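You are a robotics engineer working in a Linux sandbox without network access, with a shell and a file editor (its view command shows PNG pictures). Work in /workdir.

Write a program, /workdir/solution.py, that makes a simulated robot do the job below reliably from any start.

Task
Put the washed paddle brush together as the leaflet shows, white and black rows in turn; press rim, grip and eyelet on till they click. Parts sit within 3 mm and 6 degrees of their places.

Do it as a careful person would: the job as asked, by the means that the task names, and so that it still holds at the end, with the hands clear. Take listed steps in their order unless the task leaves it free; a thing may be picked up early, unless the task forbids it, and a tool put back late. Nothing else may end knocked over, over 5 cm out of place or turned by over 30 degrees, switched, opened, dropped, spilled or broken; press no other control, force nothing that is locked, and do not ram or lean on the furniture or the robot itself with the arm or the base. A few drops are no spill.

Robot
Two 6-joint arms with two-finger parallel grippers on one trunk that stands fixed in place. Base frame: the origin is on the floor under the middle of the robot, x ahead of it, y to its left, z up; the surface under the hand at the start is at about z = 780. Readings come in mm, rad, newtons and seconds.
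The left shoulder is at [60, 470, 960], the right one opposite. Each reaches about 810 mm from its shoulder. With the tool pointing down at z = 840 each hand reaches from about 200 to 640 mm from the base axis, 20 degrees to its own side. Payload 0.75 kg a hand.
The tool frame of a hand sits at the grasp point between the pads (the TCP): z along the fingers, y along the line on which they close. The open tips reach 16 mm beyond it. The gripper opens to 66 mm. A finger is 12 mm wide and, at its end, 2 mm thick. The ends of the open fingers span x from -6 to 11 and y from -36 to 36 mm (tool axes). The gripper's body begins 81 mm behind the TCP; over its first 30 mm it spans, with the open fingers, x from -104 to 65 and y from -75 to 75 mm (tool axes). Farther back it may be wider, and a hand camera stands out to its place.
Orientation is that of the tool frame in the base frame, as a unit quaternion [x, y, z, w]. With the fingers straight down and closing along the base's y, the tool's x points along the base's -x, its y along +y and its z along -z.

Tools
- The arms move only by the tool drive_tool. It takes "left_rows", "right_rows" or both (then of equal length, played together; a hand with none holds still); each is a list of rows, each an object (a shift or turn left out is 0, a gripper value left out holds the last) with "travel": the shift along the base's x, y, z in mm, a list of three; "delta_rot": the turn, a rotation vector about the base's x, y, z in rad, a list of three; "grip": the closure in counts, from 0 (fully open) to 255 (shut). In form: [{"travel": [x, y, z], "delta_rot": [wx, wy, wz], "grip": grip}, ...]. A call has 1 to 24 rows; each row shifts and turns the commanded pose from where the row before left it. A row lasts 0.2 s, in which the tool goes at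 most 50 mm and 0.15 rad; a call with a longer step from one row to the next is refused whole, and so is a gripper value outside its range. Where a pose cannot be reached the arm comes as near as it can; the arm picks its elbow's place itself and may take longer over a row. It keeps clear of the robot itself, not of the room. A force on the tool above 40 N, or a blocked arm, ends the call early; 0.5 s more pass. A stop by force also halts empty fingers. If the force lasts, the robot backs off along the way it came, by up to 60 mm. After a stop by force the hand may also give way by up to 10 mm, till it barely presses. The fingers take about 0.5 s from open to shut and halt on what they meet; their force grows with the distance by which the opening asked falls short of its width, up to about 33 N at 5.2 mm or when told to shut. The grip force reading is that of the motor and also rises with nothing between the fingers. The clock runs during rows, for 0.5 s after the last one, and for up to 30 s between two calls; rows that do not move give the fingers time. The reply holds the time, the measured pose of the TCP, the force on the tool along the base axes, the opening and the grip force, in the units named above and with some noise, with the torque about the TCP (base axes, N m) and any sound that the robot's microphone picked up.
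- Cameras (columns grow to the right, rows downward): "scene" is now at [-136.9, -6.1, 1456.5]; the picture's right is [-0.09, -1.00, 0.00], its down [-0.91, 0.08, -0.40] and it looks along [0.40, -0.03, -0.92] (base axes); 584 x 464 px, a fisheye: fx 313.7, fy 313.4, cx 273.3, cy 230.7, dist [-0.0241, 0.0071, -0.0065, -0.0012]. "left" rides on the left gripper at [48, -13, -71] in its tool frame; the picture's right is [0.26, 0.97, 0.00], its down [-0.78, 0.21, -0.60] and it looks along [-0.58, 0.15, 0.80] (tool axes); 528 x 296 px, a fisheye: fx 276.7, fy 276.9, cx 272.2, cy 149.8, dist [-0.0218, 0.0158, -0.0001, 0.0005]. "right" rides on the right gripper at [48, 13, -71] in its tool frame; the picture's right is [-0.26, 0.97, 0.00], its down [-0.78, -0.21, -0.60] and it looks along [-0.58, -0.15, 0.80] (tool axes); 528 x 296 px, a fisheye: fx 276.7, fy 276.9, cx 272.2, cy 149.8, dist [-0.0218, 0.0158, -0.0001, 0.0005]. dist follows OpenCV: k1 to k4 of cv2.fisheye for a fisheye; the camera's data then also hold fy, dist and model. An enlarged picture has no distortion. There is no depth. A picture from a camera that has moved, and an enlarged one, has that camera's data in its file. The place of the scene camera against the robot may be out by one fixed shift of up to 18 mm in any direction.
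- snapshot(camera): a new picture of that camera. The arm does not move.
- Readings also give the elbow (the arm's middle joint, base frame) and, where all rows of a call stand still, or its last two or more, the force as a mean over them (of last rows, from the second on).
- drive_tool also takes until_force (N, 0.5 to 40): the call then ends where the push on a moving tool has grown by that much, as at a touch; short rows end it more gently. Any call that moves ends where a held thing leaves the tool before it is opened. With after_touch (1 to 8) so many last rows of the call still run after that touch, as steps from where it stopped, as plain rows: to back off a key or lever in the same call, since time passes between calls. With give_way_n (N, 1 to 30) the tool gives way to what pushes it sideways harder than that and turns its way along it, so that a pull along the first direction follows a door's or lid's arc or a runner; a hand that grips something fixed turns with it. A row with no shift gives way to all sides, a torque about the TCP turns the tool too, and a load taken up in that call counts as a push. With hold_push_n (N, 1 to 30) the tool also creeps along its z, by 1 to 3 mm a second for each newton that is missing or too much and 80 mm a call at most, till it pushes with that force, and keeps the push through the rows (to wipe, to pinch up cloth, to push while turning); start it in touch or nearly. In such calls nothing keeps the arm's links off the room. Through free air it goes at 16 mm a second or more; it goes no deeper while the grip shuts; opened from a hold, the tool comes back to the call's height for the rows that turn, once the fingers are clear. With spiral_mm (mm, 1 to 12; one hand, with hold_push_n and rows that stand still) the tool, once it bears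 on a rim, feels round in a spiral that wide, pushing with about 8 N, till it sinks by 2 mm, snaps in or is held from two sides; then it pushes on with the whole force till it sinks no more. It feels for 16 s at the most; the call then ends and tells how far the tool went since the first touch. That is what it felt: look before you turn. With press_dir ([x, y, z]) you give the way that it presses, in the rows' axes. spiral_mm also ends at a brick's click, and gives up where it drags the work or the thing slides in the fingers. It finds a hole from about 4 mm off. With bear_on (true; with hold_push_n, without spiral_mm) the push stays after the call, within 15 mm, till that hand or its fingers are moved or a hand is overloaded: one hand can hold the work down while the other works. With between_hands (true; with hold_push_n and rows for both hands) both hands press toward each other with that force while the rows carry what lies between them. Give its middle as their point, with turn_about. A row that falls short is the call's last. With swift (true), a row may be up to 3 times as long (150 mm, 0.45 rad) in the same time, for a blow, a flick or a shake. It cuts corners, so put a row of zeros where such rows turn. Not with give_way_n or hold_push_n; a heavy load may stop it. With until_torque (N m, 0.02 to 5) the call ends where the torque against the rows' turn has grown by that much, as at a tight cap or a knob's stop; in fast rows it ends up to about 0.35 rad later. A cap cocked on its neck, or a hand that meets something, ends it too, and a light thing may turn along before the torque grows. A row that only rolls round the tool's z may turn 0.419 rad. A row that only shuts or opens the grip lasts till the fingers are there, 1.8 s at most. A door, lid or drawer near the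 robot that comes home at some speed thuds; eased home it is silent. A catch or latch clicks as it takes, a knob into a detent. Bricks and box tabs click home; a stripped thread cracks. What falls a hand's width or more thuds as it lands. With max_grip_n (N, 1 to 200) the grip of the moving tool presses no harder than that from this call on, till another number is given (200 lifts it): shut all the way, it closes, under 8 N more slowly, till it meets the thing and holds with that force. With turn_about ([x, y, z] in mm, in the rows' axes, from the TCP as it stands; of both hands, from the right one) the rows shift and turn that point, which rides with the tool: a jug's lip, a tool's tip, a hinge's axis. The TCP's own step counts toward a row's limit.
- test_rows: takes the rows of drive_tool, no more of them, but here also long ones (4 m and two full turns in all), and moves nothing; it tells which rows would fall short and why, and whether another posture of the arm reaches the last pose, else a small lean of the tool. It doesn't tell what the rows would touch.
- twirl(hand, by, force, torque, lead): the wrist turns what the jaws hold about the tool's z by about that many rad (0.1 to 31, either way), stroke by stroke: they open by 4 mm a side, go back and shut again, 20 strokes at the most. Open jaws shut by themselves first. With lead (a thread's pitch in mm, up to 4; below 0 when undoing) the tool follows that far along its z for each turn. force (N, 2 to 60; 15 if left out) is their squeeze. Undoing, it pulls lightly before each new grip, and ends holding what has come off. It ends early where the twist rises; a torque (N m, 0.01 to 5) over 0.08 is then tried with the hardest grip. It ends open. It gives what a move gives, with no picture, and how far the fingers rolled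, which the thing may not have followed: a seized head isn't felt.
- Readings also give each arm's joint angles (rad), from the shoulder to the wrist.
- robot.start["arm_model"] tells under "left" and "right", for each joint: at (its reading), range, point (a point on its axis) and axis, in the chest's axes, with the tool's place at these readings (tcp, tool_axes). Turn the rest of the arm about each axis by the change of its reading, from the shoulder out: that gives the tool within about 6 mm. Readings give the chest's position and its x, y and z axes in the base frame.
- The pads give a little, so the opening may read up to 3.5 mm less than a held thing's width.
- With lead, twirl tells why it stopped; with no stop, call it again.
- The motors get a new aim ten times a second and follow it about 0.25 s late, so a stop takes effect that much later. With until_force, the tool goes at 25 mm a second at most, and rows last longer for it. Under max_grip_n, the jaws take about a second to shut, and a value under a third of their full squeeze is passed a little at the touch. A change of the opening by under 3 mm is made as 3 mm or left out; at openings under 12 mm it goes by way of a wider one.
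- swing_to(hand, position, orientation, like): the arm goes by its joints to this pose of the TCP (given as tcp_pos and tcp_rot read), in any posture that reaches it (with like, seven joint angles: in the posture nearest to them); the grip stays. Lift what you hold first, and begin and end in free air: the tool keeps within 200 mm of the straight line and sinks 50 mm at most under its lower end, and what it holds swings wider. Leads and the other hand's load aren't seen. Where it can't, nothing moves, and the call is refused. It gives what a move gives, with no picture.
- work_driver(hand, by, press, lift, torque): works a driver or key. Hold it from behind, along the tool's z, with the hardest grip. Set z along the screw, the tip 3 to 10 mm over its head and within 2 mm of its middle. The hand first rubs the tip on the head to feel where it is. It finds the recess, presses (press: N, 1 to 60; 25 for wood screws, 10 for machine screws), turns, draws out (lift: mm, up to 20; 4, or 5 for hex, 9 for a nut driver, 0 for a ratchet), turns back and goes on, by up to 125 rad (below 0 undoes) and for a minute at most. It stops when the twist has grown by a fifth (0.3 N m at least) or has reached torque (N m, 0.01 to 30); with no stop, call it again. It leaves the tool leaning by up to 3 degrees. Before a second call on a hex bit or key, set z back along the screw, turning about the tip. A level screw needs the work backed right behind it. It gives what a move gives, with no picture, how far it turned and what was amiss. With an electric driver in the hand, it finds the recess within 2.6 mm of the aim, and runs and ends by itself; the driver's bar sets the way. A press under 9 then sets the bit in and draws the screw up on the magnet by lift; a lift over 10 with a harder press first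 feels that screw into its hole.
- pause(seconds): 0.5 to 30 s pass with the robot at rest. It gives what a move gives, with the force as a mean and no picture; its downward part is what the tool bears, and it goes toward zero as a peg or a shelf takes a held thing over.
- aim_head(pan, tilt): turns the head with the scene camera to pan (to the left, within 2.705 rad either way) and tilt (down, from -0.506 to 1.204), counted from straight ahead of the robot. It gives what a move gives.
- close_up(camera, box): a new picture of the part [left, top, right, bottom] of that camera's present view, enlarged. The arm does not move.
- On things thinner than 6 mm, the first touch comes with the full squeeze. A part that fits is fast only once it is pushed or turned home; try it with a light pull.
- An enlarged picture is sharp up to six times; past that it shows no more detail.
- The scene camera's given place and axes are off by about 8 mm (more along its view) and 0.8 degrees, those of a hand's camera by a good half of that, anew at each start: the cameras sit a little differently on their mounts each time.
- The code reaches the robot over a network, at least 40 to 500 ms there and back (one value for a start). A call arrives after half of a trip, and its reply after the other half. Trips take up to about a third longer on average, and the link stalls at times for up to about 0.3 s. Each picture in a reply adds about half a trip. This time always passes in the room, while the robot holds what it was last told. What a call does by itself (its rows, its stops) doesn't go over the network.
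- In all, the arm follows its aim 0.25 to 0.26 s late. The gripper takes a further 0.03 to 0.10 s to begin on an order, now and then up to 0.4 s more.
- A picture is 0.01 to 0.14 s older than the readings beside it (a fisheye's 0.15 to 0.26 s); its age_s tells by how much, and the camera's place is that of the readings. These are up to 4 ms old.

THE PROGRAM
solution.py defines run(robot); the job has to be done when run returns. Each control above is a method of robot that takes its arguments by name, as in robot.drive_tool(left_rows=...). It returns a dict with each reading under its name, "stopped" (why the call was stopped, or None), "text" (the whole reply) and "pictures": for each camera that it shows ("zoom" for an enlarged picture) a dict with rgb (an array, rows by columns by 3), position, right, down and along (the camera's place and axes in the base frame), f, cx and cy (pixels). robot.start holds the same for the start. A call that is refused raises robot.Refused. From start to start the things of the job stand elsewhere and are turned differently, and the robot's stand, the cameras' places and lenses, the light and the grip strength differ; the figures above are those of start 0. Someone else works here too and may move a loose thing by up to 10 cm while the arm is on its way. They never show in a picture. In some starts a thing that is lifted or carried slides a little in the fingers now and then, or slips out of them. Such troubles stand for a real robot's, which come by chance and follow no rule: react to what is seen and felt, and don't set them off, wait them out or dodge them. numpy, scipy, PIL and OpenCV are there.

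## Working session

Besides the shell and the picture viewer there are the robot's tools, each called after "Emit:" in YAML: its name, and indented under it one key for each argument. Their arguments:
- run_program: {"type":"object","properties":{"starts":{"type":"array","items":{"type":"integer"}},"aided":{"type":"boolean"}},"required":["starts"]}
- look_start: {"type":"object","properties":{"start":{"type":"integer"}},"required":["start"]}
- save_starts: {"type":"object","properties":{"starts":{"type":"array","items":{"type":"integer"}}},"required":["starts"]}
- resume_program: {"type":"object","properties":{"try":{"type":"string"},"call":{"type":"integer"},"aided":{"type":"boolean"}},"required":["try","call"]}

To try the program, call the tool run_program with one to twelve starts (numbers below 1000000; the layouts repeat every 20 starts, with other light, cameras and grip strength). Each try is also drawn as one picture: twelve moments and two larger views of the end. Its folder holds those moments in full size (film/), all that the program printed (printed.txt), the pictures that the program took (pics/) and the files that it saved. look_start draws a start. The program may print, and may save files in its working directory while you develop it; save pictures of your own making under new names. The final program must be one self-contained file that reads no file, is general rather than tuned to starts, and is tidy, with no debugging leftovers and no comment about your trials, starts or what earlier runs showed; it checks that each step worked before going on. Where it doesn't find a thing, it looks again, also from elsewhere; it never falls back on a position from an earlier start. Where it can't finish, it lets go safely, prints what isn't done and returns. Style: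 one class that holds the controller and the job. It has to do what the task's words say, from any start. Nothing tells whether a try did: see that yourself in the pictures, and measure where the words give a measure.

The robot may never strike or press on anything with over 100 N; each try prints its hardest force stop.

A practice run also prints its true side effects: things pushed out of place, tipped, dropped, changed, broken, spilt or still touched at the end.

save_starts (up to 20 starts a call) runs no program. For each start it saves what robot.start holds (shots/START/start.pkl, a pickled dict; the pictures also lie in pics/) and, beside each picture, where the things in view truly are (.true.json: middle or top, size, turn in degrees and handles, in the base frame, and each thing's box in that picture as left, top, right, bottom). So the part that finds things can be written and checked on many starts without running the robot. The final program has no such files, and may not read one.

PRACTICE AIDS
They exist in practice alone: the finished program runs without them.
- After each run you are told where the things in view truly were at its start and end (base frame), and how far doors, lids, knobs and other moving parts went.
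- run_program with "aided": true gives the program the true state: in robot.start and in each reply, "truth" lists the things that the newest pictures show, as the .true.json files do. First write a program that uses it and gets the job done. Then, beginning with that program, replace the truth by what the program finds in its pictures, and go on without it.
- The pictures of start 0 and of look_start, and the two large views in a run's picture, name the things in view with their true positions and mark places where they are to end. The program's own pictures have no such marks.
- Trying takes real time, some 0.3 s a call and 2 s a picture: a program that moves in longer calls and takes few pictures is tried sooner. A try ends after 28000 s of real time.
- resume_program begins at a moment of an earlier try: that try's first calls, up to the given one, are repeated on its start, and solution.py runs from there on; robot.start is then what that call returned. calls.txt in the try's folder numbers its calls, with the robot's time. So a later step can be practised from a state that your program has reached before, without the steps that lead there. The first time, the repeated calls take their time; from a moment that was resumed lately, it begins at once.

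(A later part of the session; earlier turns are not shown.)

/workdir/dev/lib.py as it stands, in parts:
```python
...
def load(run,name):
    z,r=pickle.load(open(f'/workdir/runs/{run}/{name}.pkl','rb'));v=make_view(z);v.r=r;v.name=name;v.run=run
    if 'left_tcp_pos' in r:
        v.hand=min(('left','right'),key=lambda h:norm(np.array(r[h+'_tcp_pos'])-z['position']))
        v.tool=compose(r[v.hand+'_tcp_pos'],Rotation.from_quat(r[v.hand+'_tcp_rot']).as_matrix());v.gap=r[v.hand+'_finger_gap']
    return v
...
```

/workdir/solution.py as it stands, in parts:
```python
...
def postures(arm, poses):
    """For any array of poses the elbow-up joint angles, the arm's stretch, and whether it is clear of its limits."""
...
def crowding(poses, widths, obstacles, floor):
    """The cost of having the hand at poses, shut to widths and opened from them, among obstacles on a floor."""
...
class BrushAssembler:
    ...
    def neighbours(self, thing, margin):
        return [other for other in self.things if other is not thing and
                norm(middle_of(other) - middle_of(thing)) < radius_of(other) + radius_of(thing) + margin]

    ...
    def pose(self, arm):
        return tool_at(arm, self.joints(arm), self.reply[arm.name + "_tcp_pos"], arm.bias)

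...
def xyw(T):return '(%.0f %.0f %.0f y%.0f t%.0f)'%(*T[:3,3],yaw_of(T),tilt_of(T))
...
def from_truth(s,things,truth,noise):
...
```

View /workdir/v/a.png

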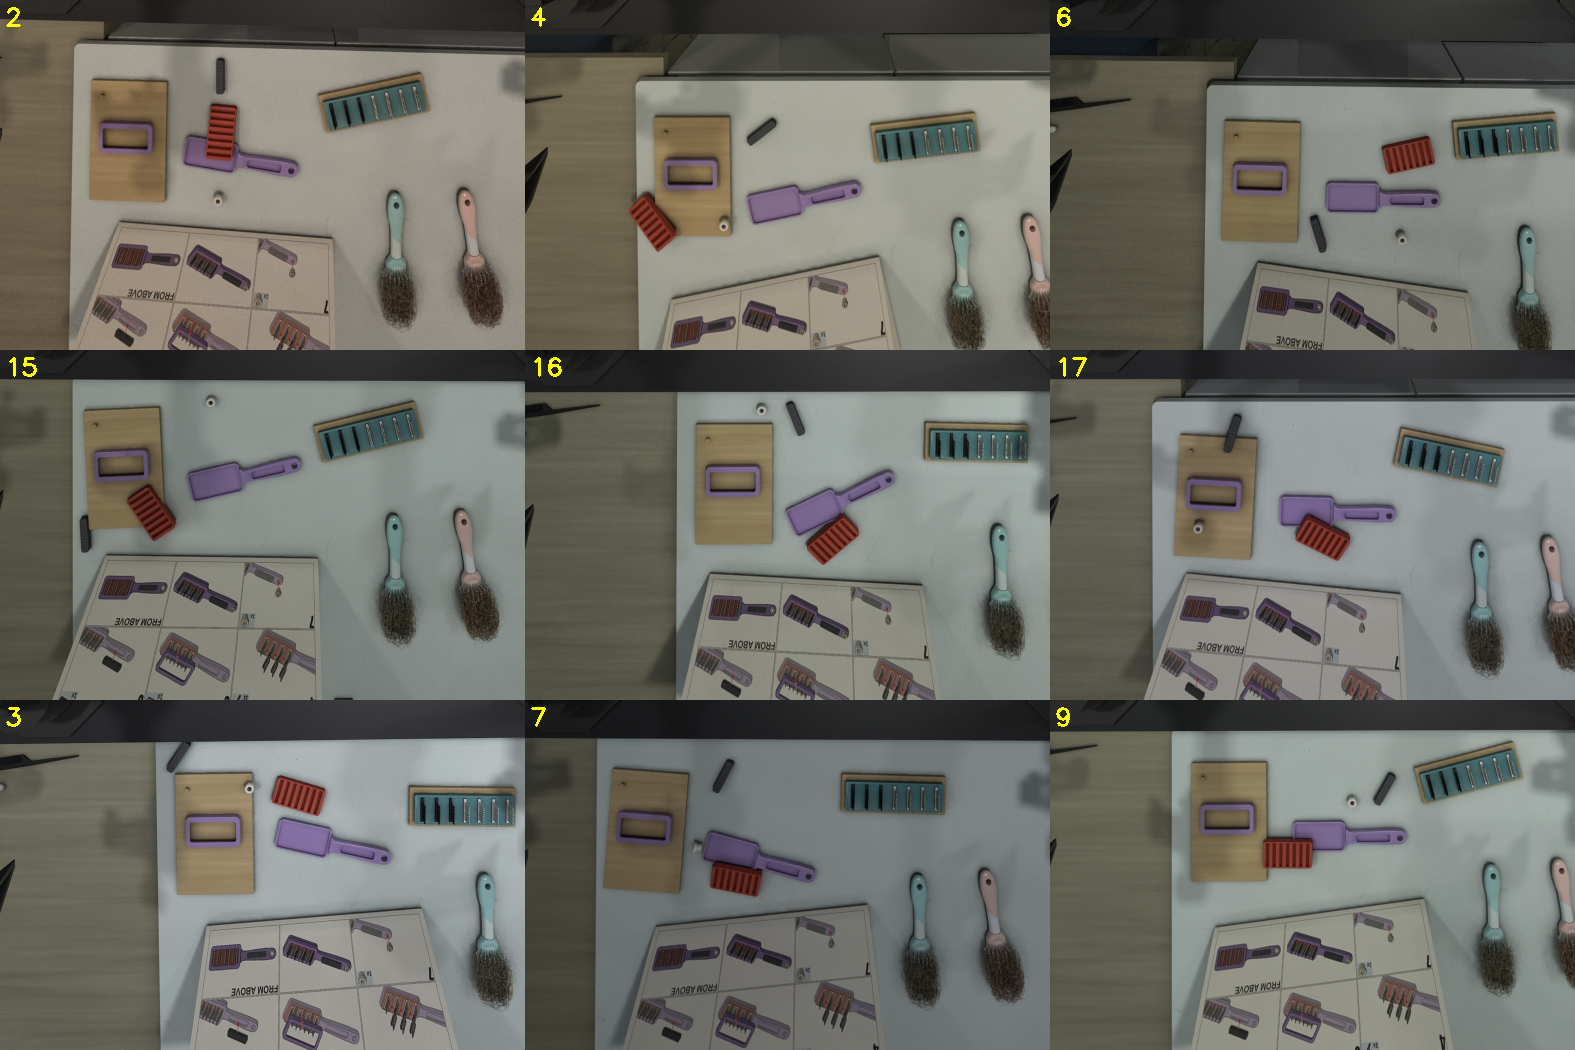

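```bash
cd /workdir; cat > dev/t5.py <<'E'
import sys,json,pickle
exec(open('solution.py').read())
class R:pass
for n,name in((0,'cushion'),(1,'grip'),(1,'cushion'),(13,'body'),(10,'cushion'),(12,'grip'),(8,'grip')):
    r=R();r.start=pickle.load(open(f'shots/{n}/start.pkl','rb'));b=BrushAssembler(r)
    truth=[x for c in('scene','left','right') for x in json.load(open(f'shots/{n}/pics/000_{c}.true.json'))['things']]
    from_truth(b,[b.body,b.rack,*b.parts],truth,(0,0));t=[x for x in b.things if x.name==name][0]
    P=t.pose@t.grasps.poses;print(n,name,xyw(t.pose),{x['name'].split()[-1]:(x['centre'][:2],x['yaw']) for x in truth if x['name'].split()[-1] in('board','leaflet','body','cushion')})
    cr=crowding(P,t.grasps.widths,b.neighbours(t,120),780)
    for a in b.arms:
        q,s,f=postures(a,P);k=np.argsort(s+1000*np.isinf(cr))[:2];print('  ',a.name,[(int(i),int(i%10*10-45),int(s[i]),float(round(cr[i],1)),q[i,3:].round(1).tolist()) for i in k])
E
python3 dev/t5.py
```

```text
0 cushion (588 -61 780 y-88 t0) {'body': ([510.0, 55.0], -90.0), 'cushion': ([588.0, -61.0], -88.0), 'board': ([478.0, -174.0], -80.0), 'leaflet': ([770.0, -9.0], -83.0)}
   left [(20, -45, 626, 1.5, [0.7, 1.0, -1.2]), (0, -45, 638, 1.5, [0.7, 1.0, -1.2])]
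   right [(30, -45, 579, 1.6, [-0.8, 1.1, 1.6]), (10, -45, 587, 1.6, [-0.8, 1.1, 1.5])]
1 grip (611 -127 780 y-39 t0) {'body': ([552.0, -144.0], -89.0), 'cushion': ([445.0, -242.0], 2.0), 'board': ([530.0, -381.0], -93.0)}
   left [(20, -45, 645, 1.5, [-0.2, 0.6, 0.3]), (0, -45, 664, 1.4, [-0.2, 0.6, 0.3])]
   right [(20, -45, 614, 1.5, [0.8, 1.4, -1.6]), (0, -45, 616, 1.4, [0.8, 1.4, -1.6])]
1 cushion (445 -242 780 y2 t0) {'body': ([552.0, -144.0], -89.0), 'cushion': ([445.0, -242.0], 2.0), 'board': ([530.0, -381.0], -93.0)}
   left [(20, -45, 746, 1.5, [-0.8, 1.3, 1.5]), (0, -45, 750, 1.5, [-0.8, 1.3, 1.5])]
   right [(20, -45, 299, 1.5, [1.8, 0.6, -2.5]), (0, -45, 313, 1.5, [1.8, 0.5, -2.5])]
13 body (598 -41 780 y-91 t0) {'body': ([599.0, 19.0], -91.0), 'cushion': ([456.0, 33.0], -59.0), 'board': ([527.0, -234.0], -90.0)}
   left [(80, -45, 581, 2.3, [0.8, 1.1, -1.6]), (98, 35, 589, 1.9, [0.6, 1.2, 1.7])]
   right [(50, -45, 590, 2.2, [-0.8, 1.1, 1.4]), (48, 35, 600, 1.9, [-0.6, 1.2, -1.9])]
10 cushion (561 -76 780 y-28 t0) {'body': ([503.0, 37.0], -86.0), 'cushion': ([561.0, -76.0], -28.0), 'board': ([480.0, -235.0], -90.0)}
   left [(20, -45, 570, 10.8, [-0.6, 0.5, 0.9]), (0, -45, 588, 1.5, [-0.5, 0.6, 0.8])]
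   right [(20, -45, 587, 10.8, [0.8, 1.3, -1.7]), (0, -45, 590, 1.5, [0.8, 1.3, -1.6])]
12 grip (752 -362 780 y160 t0) {'body': ([548.0, -60.0], -106.0), 'cushion': ([454.0, -128.0], 131.0), 'board': ([530.0, -285.0], -90.0)}
   left [(30, -45, 939, 1.4, [-0.6, 0.8, 0.9]), (10, -45, 955, 1.4, [-0.6, 0.8, 0.9])]
   right [(30, -45, 557, 1.4, [0.8, 0.6, -1.2]), (10, -45, 573, 1.4, [0.7, 0.7, -1.1])]
8 grip (546 -49 780 y177 t0) {'body': ([439.0, -63.0], -89.0), 'cushion': ([366.0, -112.0], -48.0), 'board': ([430.0, -285.0], -90.0), 'leaflet': ([706.0, -66.0], -88.0)}
   left [(30, -45, 600, 1.4, [-0.7, 1.0, 1.2]), (10, -45, 612, 1.4, [-0.7, 1.0, 1.2])]
   right [(30, -45, 534, 1.4, [1.0, 0.8, -1.6]), (10, -45, 545, 1.4, [0.9, 0.8, -1.5])]
```

```bash
cd /workdir; ls; wc -l src/*.py dev/*.py; cat build.sh; cat src/a_geom.py src/b_shapes.py
```

```text
__pycache__
build.sh
dev
list.py
pics
runs
shots
solution.py
src
start0
v
   146 src/a_geom.py
   145 src/b_shapes.py
   278 src/c_see.py
   166 src/d_arm.py
   142 src/e_parts.py
   440 src/f_ctl.py
   370 src/g_job.py
    14 dev/an1.py
     8 dev/an10.py
    22 dev/an11.py
    11 dev/an12.py
     9 dev/an13.py
    32 dev/an2.py
    23 dev/an3.py
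    15 dev/an4.py
    10 dev/an5.py
     8 dev/an6.py
    28 dev/an7.py
     9 dev/an8.py
    16 dev/an9.py
    69 dev/base.py
    26 dev/ctl0.py
    93 dev/debug.py
    10 dev/ed.py
   108 dev/exp1.py
    24 dev/exp2.py
    20 dev/exp3.py
    64 dev/exp4.py
    11 dev/exp5.py
    23 dev/exp6.py
    14 dev/exp7.py
   165 dev/f_ctl_old.py
    28 dev/kin.py
    87 dev/lib.py
    19 dev/m_all.py
    42 dev/m_all2.py
    28 dev/m_body.py
    20 dev/m_cush.py
    44 dev/m_fin.py
    21 dev/m_rest.py
    27 dev/m_rest2.py
     8 dev/m_rim.py
    14 dev/m_scale.py
    11 dev/mont.py
    12 dev/mv.py
    10 dev/pm.py
    17 dev/show.py
    13 dev/t1.py
    15 dev/t2.py
    19 dev/t3.py
    23 dev/t4.py
    11 dev/t5.py
   100 dev/vis0.py
  3088 total
#!/bin/bash
cd /workdir; cat src/[a-y]_*.py "$@" > solution.py; python3 -m py_compile solution.py
from itertools import product
from types import SimpleNamespace

import cv2
import numpy as np
from scipy.optimize import least_squares
from scipy.spatial.transform import Rotation

inv = np.linalg.inv
norm = np.linalg.norm
RANDOM = np.random.default_rng(0)
TABLE = 780.0
TIP = np.array([3.9, 0.0, 16.0])  # the middle of the fingers' ends in the tool's frame


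# ---------------------------------------------------------------- frames

def frame(x=0.0, y=0.0, z=0.0, yaw=0.0, pitch=0.0, roll=0.0):
    """A 4 x 4 pose from a place in mm and angles in degrees."""
    pose = np.eye(4)
    pose[:3, :3] = Rotation.from_euler("ZYX", [yaw, pitch, roll], degrees=True).as_matrix()
    pose[:3, 3] = x, y, z
    return pose


def compose(place, axes):
    pose = np.eye(4)
    pose[:3, :3], pose[:3, 3] = axes, place
    return pose


def apply(pose, points):
    return np.asarray(points, float) @ pose[:3, :3].T + pose[:3, 3]


def turn(vector):
    return Rotation.from_rotvec(vector).as_matrix()


def rotvec(axes):
    return Rotation.from_matrix(axes[:3, :3]).as_rotvec()


def nudge(pose, step):
    """The pose shifted and turned in its own axes."""
    return pose @ compose(step[:3], turn(step[3:]))


def offset(pose, other):
    """The step that nudges pose onto other."""
    between = inv(pose) @ other
    return np.r_[between[:3, 3], rotvec(between)]


def raised(pose, height):
    return frame(z=height) @ pose


def levelled(pose, height=TABLE):
    return frame(pose[0, 3], pose[1, 3], height, yaw_of(pose))


def yaw_of(pose):
    return np.degrees(np.arctan2(pose[1, 0], pose[0, 0]))


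def tilt_of(pose):
    return np.degrees(np.arccos(np.clip(pose[2, 2], -1, 1)))


def wrap(angle, period=360.0):
    return (angle + period / 2) % period - period / 2


def unit(vectors):
    return vectors / np.maximum(norm(vectors, axis=-1, keepdims=True), 1e-9)


# ---------------------------------------------------------------- edges and solids
# An edge sample is a row of point and tangent. A solid is six planes, negative inside.

def line(start, end, step=2.5):
    start, end = np.array(start, float), np.array(end, float)
    count = max(2, round(norm(end - start) / step))
    along = (np.arange(count)[:, None] + 0.5) / count
    return np.hstack([start + along * (end - start), np.tile(unit(end - start), (count, 1))])


def arc(x, y, z, radius, start=0, end=360, count=24):
    angle = np.radians(start + (end - start) * (np.arange(count) + 0.5) / count)
    cos, sin = np.cos(angle), np.sin(angle)
    return np.stack([x + radius * cos, y + radius * sin, z + 0 * cos, -sin, cos, 0 * cos], 1)


def outline(x, z, a, b, radius=0.0, counts=(20, 12, 2)):
    """A rounded rectangle of half sizes a and b about (x, 0, z), counter-clockwise."""
    parts = []
    for k, (sx, sy) in enumerate([(1, 1), (-1, 1), (-1, -1), (1, -1)]):
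        if k % 2:
            ends = (x + sx * a, sy * (b - radius), z), (x + sx * a, -sy * (b - radius), z)
        else:
            ends = (x + sx * (a - radius), sy * b, z), (x - sx * (a - radius), sy * b, z)
        parts.append(line(*ends, norm(np.subtract(*ends)) / counts[k % 2]))
        if radius:
            parts.append(arc(x + sx * (a - radius), sy * (b - radius), z, radius, 90 * k, 90 * k + 90, counts[2]))
    return np.vstack(parts)


def tagged(edges, hollow=False, brink=False, border=False):
    """Adds two marks: the edge is the top of a wall, and the part's colour ends at it."""
    return np.c_[edges * np.repeat([1, -1 if hollow else 1], 3), np.tile([brink, border], (len(edges), 1))]


def box(x0, x1, y0, y1, z0, z1):
    return np.array([[-1, 0, 0, x0], [1, 0, 0, -x1], [0, -1, 0, y0],
                     [0, 1, 0, -y1], [0, 0, -1, z0], [0, 0, 1, -z1]], float)


def walls(x, a, b, inner_a, inner_b, z0, z1, corner=0.0):
    """Four solids round a rectangular hollow."""
    return [box(x - a + corner, x + a - corner, inner_b, b, z0, z1),
            box(x - a + corner, x + a - corner, -b, -inner_b, z0, z1),
            box(x + inner_a, x + a, -b + corner, b - corner, z0, z1),
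            box(x - a, x - inner_a, -b + corner, b - corner, z0, z1)]


def grid(xs, ys, z):
    return np.array([(x, y, z) for x in xs for y in ys], float)


def moved(pose, solids, grow=0.0):
    planes = np.asarray(solids) @ inv(pose)
    planes[..., 3] -= grow
    return planes


def hidden(points, eye, solids):
    """Which points have a solid between them and the eye."""
    if not len(solids):
        return np.zeros(len(points), bool)
    near = solids[..., :3] @ points.T + solids[..., 3:]
    far = (solids[..., :3] @ eye + solids[..., 3])[..., None]
    cut = near / np.where(near == far, 1e-9, near - far)
    enter = np.where((near > 0) & (far <= 0), cut, 0).max(1)
    leave = np.where((near <= 0) & (far > 0), cut, 1).min(1)
    return ((enter < leave) & ~((near > 0) & (far > 0)).any(1)).any(0)


# ---------------------------------------------------------------- the parts (mm)

GROOVE_X, HOLE_X = -107.1, -160.0
SLOTS, RACK_SLOTS = 13.0 * np.arange(-3, 4), 27.0 * np.arange(-3, 4)


def finger_shape(gap):
    """Both fingers in the tool's frame, from their tips up."""
    edges, solids = [], []
    for side in (1, -1):
        def corner(front, outer, up):
            return (8.9 + 0.178 * up if front else -1 - 0.37 * up,
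                    side * (gap / 2 + (1.56 + 0.449 * up if outer else 0.098 * up - 0.14)), 16 - up)

        edges += [line(corner(*kind, 1), corner(*kind, 30), 1.6) for kind in ((1, 1), (1, 0), (0, 0))]
        edges += [line(corner(1, 0, 0), corner(1, 1, 0), 0.6), line(corner(1, 0, 0), corner(0, 0, 0), 1)]
        planes = np.array([[1, 0, 0.178, -11.75], [-1, 0, 0.37, -6.92], [0, side, 0.449, -gap / 2 - 8.74],
                           [0, -side, -0.098, gap / 2 + 1.43], [0, 0, 1, -16], [0, 0, -1, -70]])
        solids.append(planes / norm(planes[:, :3], axis=1, keepdims=True))
    return make_shape([tagged(np.vstack(edges))], solids, (0, 0, 0, 0))


def make_shape(edges, solids, size, colour=None, inside=(), around=(), rests=(), period=180, opaque=None):
    """A part with its foot on z = 0, which looks the same after a turn by period.

    size: from x, to x, half width, height. rests: the other ways in which it can lie on a table.
    opaque: the solids that hide its own edges, where these are finer than the room that it takes.
    """
    corners = np.array([(x, y, z) for x in size[:2] for y in (-size[2], size[2]) for z in (0, size[3])], float)
    return SimpleNamespace(
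        edges=np.vstack(edges), solids=np.array(solids), corners=corners, height=size[3], colour=colour,
        rests=[np.eye(4), *rests], period=period, opaque=np.array(opaque or solids),
        inside=np.vstack([points[:, :3] for points in inside]) if colour else None,
        around=np.vstack([points[:, :3] for points in around]) if colour else None)


def body_shape():
    """The origin lies under the middle of the tray, and the handle points along -x."""
    def beside_neck(edges):
        return edges[(edges[:, 0] > -50) | (np.abs(edges[:, 1]) > 19)]

    def handle(z, grow=0.0):
        xs, widths = (-160, -148, -135, -100, -68), np.array([13.35, 13.75, 14.1, 12.75, 11.0]) + grow
        parts = [arc(-159.8, 0, z, widths[0], 90, 270, 16)]
        for k in range(4):
            parts += [line((xs[k + 1], widths[k + 1], z), (xs[k], widths[k], z), 3.5),
                      line((xs[k], -widths[k], z), (xs[k + 1], -widths[k + 1], z), 3.5)]
        return np.vstack(parts)

    edges = [tagged(beside_neck(outline(0, 6.9, 52, 28.95, 9.4, (30, 14, 3))), brink=True, border=True),
             tagged(beside_neck(outline(0, 0.5, 52, 29, 9.4, (8, 4, 1)))),
             tagged(outline(0, 6.9, 48.5, 26, 6, (24, 14, 2)), hollow=True, brink=True),
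             tagged(outline(GROOVE_X, 11, 33.2, 7.85, 4.8, (24, 5, 3)), hollow=True, brink=True),
             tagged(arc(HOLE_X, 0, 11, 6.2, count=30), hollow=True, border=True),
             tagged(handle(9.8), brink=True, border=True), tagged(handle(1.6)[::2])]
    solids = (walls(0, 51.7, 28.7, 48.5, 26, 0, 6.8, 3) + walls(GROOVE_X, 46, 11.3, 33.2, 7.85, 0, 10.4)
              + [box(-49, 49, -26, 26, 0, 4), box(-170, -53, -9, 9, 0, 9), box(-163, -90, -12.5, 12.5, 1, 7)])
    return make_shape(edges, solids, (-173, 52, 29, 11), "purple",
                      [outline(0, 7, 50.3, 27.3, 8), handle(11, -2.5)],
                      [beside_neck(outline(0, 7, 54.5, 31.5, 11)), handle(10, 2.5)], period=360)


def cushion_shape():
    edges = [tagged(outline(0, 9.9, 48, 25.5, 5.5, (30, 14, 2)), brink=True, border=True),
             tagged(outline(0, 0.2, 47.7, 25.3, 5.5, (14, 8, 1)), border=True)]
    solids = [box(-45.7, 45.7, 23.1, 25.2, 0, 9.8), box(-45.7, 45.7, -25.2, -23.1, 0, 9.8),
              box(-47.6, 47.6, -22, 22, 0, 3.5), box(-47.6, -42.2, -23, 23, 0, 9.8)]
    for x in SLOTS:
        edges.append(tagged(outline(x, 9.9, 3.15, 23.1, 0, (3, 10, 0)), hollow=True, brink=True))
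        solids.append(box(x + 3.2, min(x + 9.8, 47.6), -23, 23, 0, 9.8))
    return make_shape(edges, solids, (-48, 48, 25.5, 10), "red",
                      [outline(0, 10, 46, 24, 3), grid(SLOTS[1:] - 6.5, (-15, 0, 15), 10)],
                      [outline(0, z, 50.5, 28, 5) for z in (0, 10)])


def rim_shape():
    edges = [tagged(outline(0, 9.4, 51.75, 28.8, 9.4, (30, 14, 3)), brink=True, border=True),
             tagged(outline(0, 0, 51.8, 28.9, 9.4, (12, 6, 2))),
             tagged(outline(0, 10, 44.25, 19.35, 4.1, (30, 14, 2)), hollow=True, border=True)]
    solids = walls(0, 51.3, 28.4, 48.5, 26, 0, 9.1, 3) + walls(0, 50, 27, 44.7, 19.6, 8, 9.7, 3)
    return make_shape(edges, solids, (-52, 52, 29, 10), "purple",
                      [outline(0, 10, 50, 27, 8), outline(0, 10, 46.5, 21.5, 5)],
                      [outline(0, 10, 54.5, 31.5, 11), outline(0, 10, 42, 17, 3)])


def grip_shape():
    edges = [tagged(outline(0, 10.9, 32.9, 7.4, 4.9, (30, 5, 4)), brink=True, border=True),
             tagged(outline(0, 0.3, 32.8, 7.1, 4.9, (20, 4, 3)), border=True)]
    solids = [box(-30, 30, -7.1, 7.1, 0.5, 10.6), box(-32.5, 32.5, -4, 4, 0.5, 10.6)]
    return make_shape(edges, solids, (-33, 33, 7.5, 12), "dark",
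                      [outline(0, z, 31.5, 6, 3, (14, 3, 1)) for z in (2, 10)],
                      [outline(0, z, 35.5, 10, 6, (20, 5, 2)) for z in (0, 11)])


def eyelet_shape():
    circles = [(15.5, 7.95), (14.6, 8.75), (10, 8.75), (1.2, 5.98), (15.5, 4.53), (14.9, 3.9)]
    edges = [tagged(arc(0, 0, z, radius), brink=z == 14.6) for z, radius in circles]
    solids = ([box(4, 8.4, -2.2, 2.2, 10, 14.6) @ frame(yaw=yaw) for yaw in range(0, 360, 30)]
              + [box(-5.4, 5.4, -2.2, 2.2, 0, 10) @ frame(yaw=yaw) for yaw in range(0, 180, 45)])
    return make_shape(edges, solids, (-8.75, 8.75, 8.75, 15.5), period=0,
                      rests=[frame(-7, 0, 5.4, pitch=73), frame(0, 0, 15.5, pitch=180)])


def rack_shape():
    edges = [tagged(outline(0, 15.8, 94.9, 27.9, 2, (40, 14, 1)), brink=True, border=True),
             tagged(outline(0, 8.3, 94.9, 27.9, 2, (20, 6, 1)), border=True)]
    edges += [tagged(outline(x, 16, 3.5, 23.45, 0, (3, 10, 0)), hollow=True, border=True) for x in RACK_SLOTS]
    return make_shape(edges, [box(-94.4, 94.4, -27.6, 27.6, 0, 15)], (-103, 103, 38, 34), "teal",
                      [outline(0, 16, 93, 26, 0, (40, 10, 0)),
                       grid(np.r_[RACK_SLOTS - 6, RACK_SLOTS + 6], (-20, -7, 7, 20), 16)],
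                      [outline(0, z, 98, 31, 0, (40, 10, 0)) for z in (10, 16)]
                      + [grid(RACK_SLOTS, range(-21, 22, 3), 16.5)])


def row_shape(white):
    """A strip along x with nine ball-tipped pins or eight tufts."""
    edges = [tagged(outline(0, 6, 22.3, 2.5, 0, (30, 8, 0)), brink=True),
             tagged(outline(0, 0, 22.3, 2.5, 0, (24, 6, 0)))]
    strip, pins = box(-22.3, 22.3, -2.5, 2.5, 0, 6), []
    for x in np.arange(-16, 17, 4) if white else np.arange(-15.75, 16, 4.5):
        edges += [tagged(line((x + side * 0.75, 0, 11), (x + side * (0.75 if white else 1.1), 0, 19), 4))
                  for side in (-1, 1)]
        edges.append(tagged(arc(x, 0, 22, 1.1, count=6) if white else line((x - 1, 0, 20.3), (x + 1, 0, 20.3))))
        pins.append(box(x - 0.7, x + 0.7, -0.7, 0.7, 6, 20))
    return make_shape(edges, [strip, box(-17, 17, -1, 1, 6, 21)], (-22.3, 22.3, 2.5, 23 if white else 21),
                      rests=[frame(0, 16, 2.5, roll=90)], opaque=[strip, *pins])


def squashed(shape, scale):
    """The shape made narrower, as rubber is between the fingers."""
    return SimpleNamespace(**{**vars(shape), "edges": shape.edges * [1, scale, 1, 1, 1, 1, 1, 1],
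                              "opaque": shape.opaque / [1, scale, 1, 1]})


def joined(brush, shape, seat, outlined):
    """The brush's shape with one more part in its seat. Only a part that fits snugly lends its edges."""
    edges = [brush.edges]
    if outlined:
        edges.append(np.c_[apply(seat, shape.edges[:, :3]), shape.edges[:, 3:6] @ seat[:3, :3].T,
                           shape.edges[:, 6], np.zeros(len(shape.edges))])
    edges, solids = np.vstack(edges), np.vstack([brush.solids, moved(seat, shape.solids)])
    return SimpleNamespace(**{**vars(brush), "edges": edges, "solids": solids, "opaque": solids,
                              "colour": "purple or red"})
```

```bash
cd /workdir; cat src/c_see.py
```

```text
# ---------------------------------------------------------------- pictures

def camera_pose(picture):
    axes = np.stack([picture["right"], picture["down"], picture["along"]], 1)
    return compose(picture["position"], Rotation.from_matrix(axes).as_matrix())


def fisheye_pixels(lens, points):
    """Where points given in the camera's axes fall in its plain picture."""
    radius = np.maximum(norm(points[:, :2], axis=1), 1e-9)
    angle = np.arctan2(radius, points[:, 2])
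    bent = angle * np.polyval([*lens["dist"][::-1], 1], angle ** 2)
    return [lens["cx"], lens["cy"]] + points[:, :2] * (bent / radius)[:, None] * [lens["f"], lens["fy"]]


def in_picture(lens, points, border):
    where = fisheye_pixels(lens, points)
    return ((where > border) & (where < np.array(lens["rgb"].shape[1::-1]) - border)).all(1)


def make_view(picture):
    """An enlarged picture, evenly exposed and smoothed, with its camera's data."""
    rgb = picture["rgb"].astype(np.float32)
    rgb *= 200 / max(np.percentile(rgb.max(2), 90), 20)
    return SimpleNamespace(
        rgb=picture["rgb"], f=picture["f"], centre=np.array([picture["cx"], picture["cy"]]),
        pose=camera_pose(picture), smooth=cv2.GaussianBlur(rgb, (0, 0), 0.8) + 25, size=np.array(rgb.shape[1::-1]))


def colour_score(smooth, colour):
    """From -1 to 1: how well the pixels match one of the parts' colours."""
    if " or " in colour:
        return np.maximum(*(colour_score(smooth, one) for one in colour.split(" or ")))
    log = np.log(smooth)
    red, green, blue = np.moveaxis(log, -1, 0)
    if colour == "purple":
        score = np.minimum(blue - green - 0.14, 2 * (red - green - 0.02)) / 0.06
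    elif colour == "red":
        score = (red - green - 0.33) / 0.12
    elif colour == "teal":
        score = (green - red - 0.2) / 0.08
    elif colour == "dark":
        score = np.minimum((4.6 - log.max(-1)) / 0.2, (0.2 - np.ptp(log, axis=-1)) / 0.06)
    return np.clip(score, -1, 1)


def pixels(view, points):
    """Where points given in the camera's axes fall in the picture."""
    return view.centre + view.f * points[..., :2] / np.maximum(points[..., 2:], 1)


def sample(image, where, border=cv2.BORDER_REPLICATE):
    return cv2.remap(image, where.astype(np.float32), None, cv2.INTER_LINEAR, borderMode=border)


def best_step(score, spread):
    """Cross-entropy search for the step with the highest score."""
    best, root = np.zeros((1, len(spread))), np.diag(spread)
    for count in (1200, 600, 400, 400, 400, 400, 400, 400):
        centres = best[RANDOM.integers(len(best), size=count)]
        steps = np.vstack([best, centres + RANDOM.standard_normal((count, len(spread))) @ root.T])
        best = steps[np.argsort(-score(steps))[:30]]
        root = np.linalg.cholesky(0.5 * np.cov(best.T) + 0.05 * root @ root.T)
    return best[0]


def fit_colour(view, shape, pose, spread, screens):
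    """A rough pose in the camera's axes: the part's colour inside its outline, and not around it."""
    score = colour_score(view.smooth[::2, ::2], shape.colour)
    rows, columns = np.mgrid[:score.shape[0]:3, :score.shape[1]:3]
    rays = np.c_[(2 * np.c_[columns.ravel(), rows.ravel()] - view.centre) / view.f, np.ones(rows.size)]
    covered = hidden(rays * pose[2, 3] * 1.2, np.zeros(3), screens).reshape(rows.shape)
    score[cv2.resize(covered.astype(np.uint8), score.shape[::-1]) > 0] = 0
    score = cv2.GaussianBlur(score, (0, 0), view.f / pose[2, 3] * 0.4)
    prior = pose
    for scale in (1.0, 0.3):
        around = shape.around[~hidden(shape.around, inv(pose)[:3, 3], moved(np.eye(4), shape.solids, 1.0))]
        points = np.vstack([shape.inside, around])
        weights = np.r_[np.full(len(shape.inside), 1 / len(shape.inside)), np.full(len(around), -1 / len(around))]
        base = offset(prior, pose)

        def value(steps):
            local = points @ turn(steps[:, 3:]).transpose(0, 2, 1) + steps[:, None, :3]
            seen = sample(score, pixels(view, apply(pose, local)) / 2, cv2.BORDER_CONSTANT)
            return seen @ weights - 0.006 * (((steps + base) / spread) ** 2).sum(1)

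        step = best_step(value, spread * scale)
        pose = nudge(pose, step)
    return pose


def edge_profiles(view, shape, pose, screens, reach, stride):
    """For the edge samples in sight: edge strength across them, and their shift for a step of the pose."""
    points, tangents = shape.edges[:, :3], shape.edges[:, 3:6]
    seen = apply(pose, points)
    where = pixels(view, seen)
    keep = ((where > 4) & (where < view.size - 5)).all(1) & ~hidden(seen, np.zeros(3), screens)
    eye = inv(pose)[:3, 3]
    keep &= ~hidden(points, eye, moved(np.eye(4), shape.opaque, -0.1))
    index = np.flatnonzero(keep)
    if len(index) < 8:
        return None
    points, seen, where = points[keep], seen[keep], where[keep]
    along = unit(pixels(view, seen + 0.1 * tangents[keep] @ pose[:3, :3].T) - where)
    across = along[:, ::-1] * [1, -1]
    shifts = np.arange(-reach - 2, reach + 3) * stride
    spots = where[:, None] + across[:, None] * shifts[:, None]
    levels = sum(sample(view.smooth, spots + k * along[:, None]) for k in (-3, -1.5, 0, 1.5, 3)) / 5
    change = levels[:, 4:] - levels[:, :-4] if stride <= 0.5 else levels[:, 3:-1] - levels[:, 1:-3]
    strength = norm(change / levels.mean(1, keepdims=True), axis=2)
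    slope = view.f / seen[:, 2:] * np.c_[across, -(across * seen[:, :2]).sum(1) / seen[:, 2]] @ pose[:3, :3]
    outward = np.cross(tangents[keep], [0, 0, 1])
    brink, border = shape.edges[keep, 6:].T
    trust = 1 - 0.7 * brink * (((eye - points) * outward).sum(1) > 0)
    fading = np.zeros_like(strength)
    if shape.colour:
        colour = colour_score(levels, shape.colour)
        sign = border * np.sign((slope * outward).sum(1))
        fading = np.maximum((colour[:, :-4] - colour[:, 4:]) * sign[:, None], 0) / 2
    return SimpleNamespace(index=index, strength=strength, fading=fading, trust=trust, where=where,
                           jacobian=np.c_[slope, np.cross(points, slope)])


def nearest_edges(profile, stride, width):
    """For each sample the shift in pixels to the likeliest edge, and that edge's weight."""
    strength = profile.strength
    left, middle, right = strength[:, :-2], strength[:, 1:-1], strength[:, 2:]
    shifts = (np.arange(middle.shape[1]) - middle.shape[1] // 2) * stride
    weight = middle ** 2 / (middle ** 2 + 0.06 ** 2) * ((middle >= left) & (middle >= right))
    pick = np.argmax(weight * middle ** 0.3 * np.exp(-0.5 * (shifts / width) ** 2), 1)
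    a, b, c, weight = (values[np.arange(len(pick)), pick] for values in (left, middle, right, weight))
    return shifts[pick] + np.clip(0.5 * (a - c) / np.minimum(a - 2 * b + c, -1e-6), -0.5, 0.5) * stride, weight


def fit_edges(view, shape, pose, prior, spread, screens, doubt):
    """Lays the shape's edges on the picture's, from a pose that is right to within doubt (mm)."""
    per_mm = view.f / norm(pose[:3, 3])
    extent = np.abs(shape.edges[:, :3]).max()
    while doubt * per_mm > 2.0:
        stride = max(1.0, doubt * per_mm / 6)
        reach = int(3 * doubt * per_mm / stride) + 2
        profile = edge_profiles(view, shape, pose, screens, reach, stride)
        if profile is None:
            break
        table = profile.strength / (profile.strength + 0.12) + 1.5 * profile.fading
        table = cv2.GaussianBlur(table, (0, 1), doubt * per_mm / stride / 7) - table.mean(1, keepdims=True)
        base, rows = offset(prior, pose), np.arange(len(table))

        def value(steps):
            column = np.rint(steps @ profile.jacobian.T / stride + reach).astype(int).clip(0, 2 * reach)
            return table[rows, column].mean(1) - 0.002 * (((steps + base) / spread) ** 2).sum(1)

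        step = best_step(value, np.minimum(spread, doubt * np.r_[1, 1, 1.5, np.full(3, 1.5 / extent)]))
        pose = nudge(pose, step)
        doubt /= 2.5
    match = count = 0
    for width in (3.0, 2.5, 2.0, 1.5, 1.2, 1.0):
        profile = edge_profiles(view, shape, pose, screens, 14, 0.5)
        if profile is None:
            break
        shift, weight = nearest_edges(profile, 0.5, width)
        base, step = offset(prior, pose), np.zeros(6)
        for _ in range(4):
            rest = shift - profile.jacobian @ step
            weighted = profile.jacobian.T * (0.4 * weight * profile.trust / (1 + (rest / (0.6 * width)) ** 2) ** 2)
            step = np.linalg.solve(weighted @ profile.jacobian + np.diag(spread ** -2.0),
                                   weighted @ shift - base / spread ** 2)
        pose = nudge(pose, step)
        match, count = np.average(weight * np.exp(-0.5 * (rest / 1.2) ** 2), weights=profile.trust), len(rest)
    return SimpleNamespace(pose=pose, match=match, share=count / len(shape.edges))


def locate(view, shape, prior, spread, screens):
    """The best fit of a shape near a prior pose, both in the camera's axes."""
    doubt = spread[:2].max()
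    fits = []
    for attempt in range(4):
        if doubt < 2.5 or not shape.colour:
            start, rest = prior, doubt * (1 + attempt / 2)
        else:
            start, rest = fit_colour(view, shape, prior, spread, screens), 1.2 + 0.4 * attempt
        fits.append(fit_edges(view, shape, start, prior, spread, screens, rest))
        fits.sort(key=lambda fit: -fit.match)
        if attempt and fits[1].match > fits[0].match - 0.03:
            break
    return fits[0]


def top_view(view, image, centre, reach, step, screens=()):
    """The picture laid onto a level square, its rows along x and its columns along y, and which part it covers."""
    steps = np.arange(-reach, reach + step / 2, step)
    points = apply(inv(view.pose), np.stack(np.broadcast_arrays(steps[:, None], steps, 0.0), 2) + centre)
    where, coarse = pixels(view, points), points[::3, ::3]
    covered = hidden(coarse.reshape(-1, 3), np.zeros(3), screens).reshape(coarse.shape[:2])
    seen = ((where > 1) & (where < view.size - 2)).all(2) & (cv2.resize(covered.astype("f4"), where.shape[:2]) == 0)
    blur = 0.4 * step * view.f / norm(centre - view.pose[:3, 3])
    return sample(cv2.GaussianBlur(image, (0, 0), blur), where), seen


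def edge_field(image, step):
    """The strength of edges from 0 to 1, times the cosine and the sine of twice their direction."""
    dx, dy = np.gradient(np.log(image), step, axis=(0, 1))
    energy = (dx * dx + dy * dy).sum(2, keepdims=True)
    return np.stack([(dx * dx - dy * dy).sum(2), (2 * dx * dy).sum(2)], 2) / (energy + 0.06 ** 2)


def stencil(shape, pose, sight, half, step):
    """How a shape at the origin shows in a top view's edge field and colour score, when seen along sight."""
    def flat(points):
        return (points - points[:, 2:] * sight / sight[2])[:, :2] / step

    def stamp(points, values, channel):
        rows, columns = (np.rint(flat(apply(pose, points))).astype(int) + half).clip(0, 2 * half).T
        np.add.at(image, (rows, columns, channel), values / len(points))

    image = np.zeros((2 * half + 1, 2 * half + 1, 3), np.float32)
    eye = apply(inv(pose), -sight)
    edges = shape.edges[~hidden(shape.edges[:, :3], eye, moved(np.eye(4), shape.opaque, -0.1))]
    tx, ty = unit(flat(edges[:, 3:6] @ pose[:3, :3].T)).T
    stamp(edges[:, :3], ty * ty - tx * tx, 0)
    stamp(edges[:, :3], -2 * tx * ty, 1)
    if shape.colour:
        stamp(shape.inside, 0.5, 2)
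        stamp(shape.around[~hidden(shape.around, eye, moved(np.eye(4), shape.solids, 1.0))], -0.5, 2)
    return image


def candidates(view, shape, centre, reach, screens=()):
    """Scores and poses in the base frame at which a shape may lie on the level of a point, within reach of it."""
    middle = shape.corners.mean(0)
    radius = norm(shape.corners - middle, axis=1).max()
    step = np.clip(radius / 28, 0.7, 2.5)
    half, lift = int((radius + 12) / step), np.array([0, 0, 6.0])
    image, seen = top_view(view, view.smooth, centre + lift, (half + round(reach / step)) * step, step, screens)
    colour = colour_score(image, shape.colour) + 1 if shape.colour else np.zeros(seen.shape)
    field = cv2.GaussianBlur((np.dstack([edge_field(image, step), colour]) * seen[..., None]).astype("f4"), (0, 0), 0.8)
    poses = []
    for rest in shape.rests:
        period = 360 if abs(rest[2, 2]) < 0.9 else shape.period
        yaws = np.arange(0, period, np.degrees(3 * step / radius)) if period else [0]
        poses += [frame(yaw=yaw) @ frame(*-apply(rest, middle)[:2]) @ rest for yaw in yaws]
    scores = np.array([cv2.matchTemplate(field, stencil(shape, frame(*-lift) @ pose, centre - view.pose[:3, 3], half, step),
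                                         cv2.TM_CCORR) for pose in poses])
    best, found = scores.max(0), []
    for _ in range(4):
        row, column = np.unravel_index(best.argmax(), best.shape)
        shift = (np.array([row, column]) - len(best) // 2) * step
        found.append((best[row, column], frame(*centre + np.r_[shift, 0]) @ poses[scores[:, row, column].argmax()]))
        cv2.circle(best, (int(column), int(row)), int(10 / step), -1, -1)
    return found


def like(shape, pose, other):
    """Of the poses that look like this one, the nearest to another."""
    if not shape.period and abs(pose[2, 2]) < 0.9:
        return pose
    options = [pose @ frame(yaw=yaw) for yaw in range(0, 360, shape.period or 5)]
    return max(options, key=lambda option: np.sum(option[:3, :3] * other[:3, :3]))


AREA, AREA_SIZE = np.array([140.0, -600.0]), (700, 1050)


def mosaic(views):
    """Joins enlarged pictures from one place into one that looks straight down on the whole area."""
    pose, scale = compose(views[0].pose[:3, 3], [[0, 1, 0], [1, 0, 0], [0, 0, -1]]), 1.5
    points = np.stack(np.broadcast_arrays(AREA[0] + np.arange(0, AREA_SIZE[0], 1 / scale)[:, None],
                                          AREA[1] + np.arange(0, AREA_SIZE[1], 1 / scale), TABLE), 2)
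    total, weights = 0, 1e-6
    for view in views:
        where = pixels(view, apply(inv(view.pose), points))
        weight = np.minimum(where, view.size - 1 - where).min(2, keepdims=True).clip(0, 40) ** 2
        total, weights = total + weight * sample(view.rgb.astype("f4"), where), weights + weight
    cy, cx = (pose[:2, 3] - AREA) * scale
    return make_view({"rgb": total / weights, "f": scale * (pose[2, 3] - TABLE), "cx": cx, "cy": cy,
                      "position": pose[:3, 3], "right": pose[:3, 0], "down": pose[:3, 1], "along": pose[:3, 2]})
```

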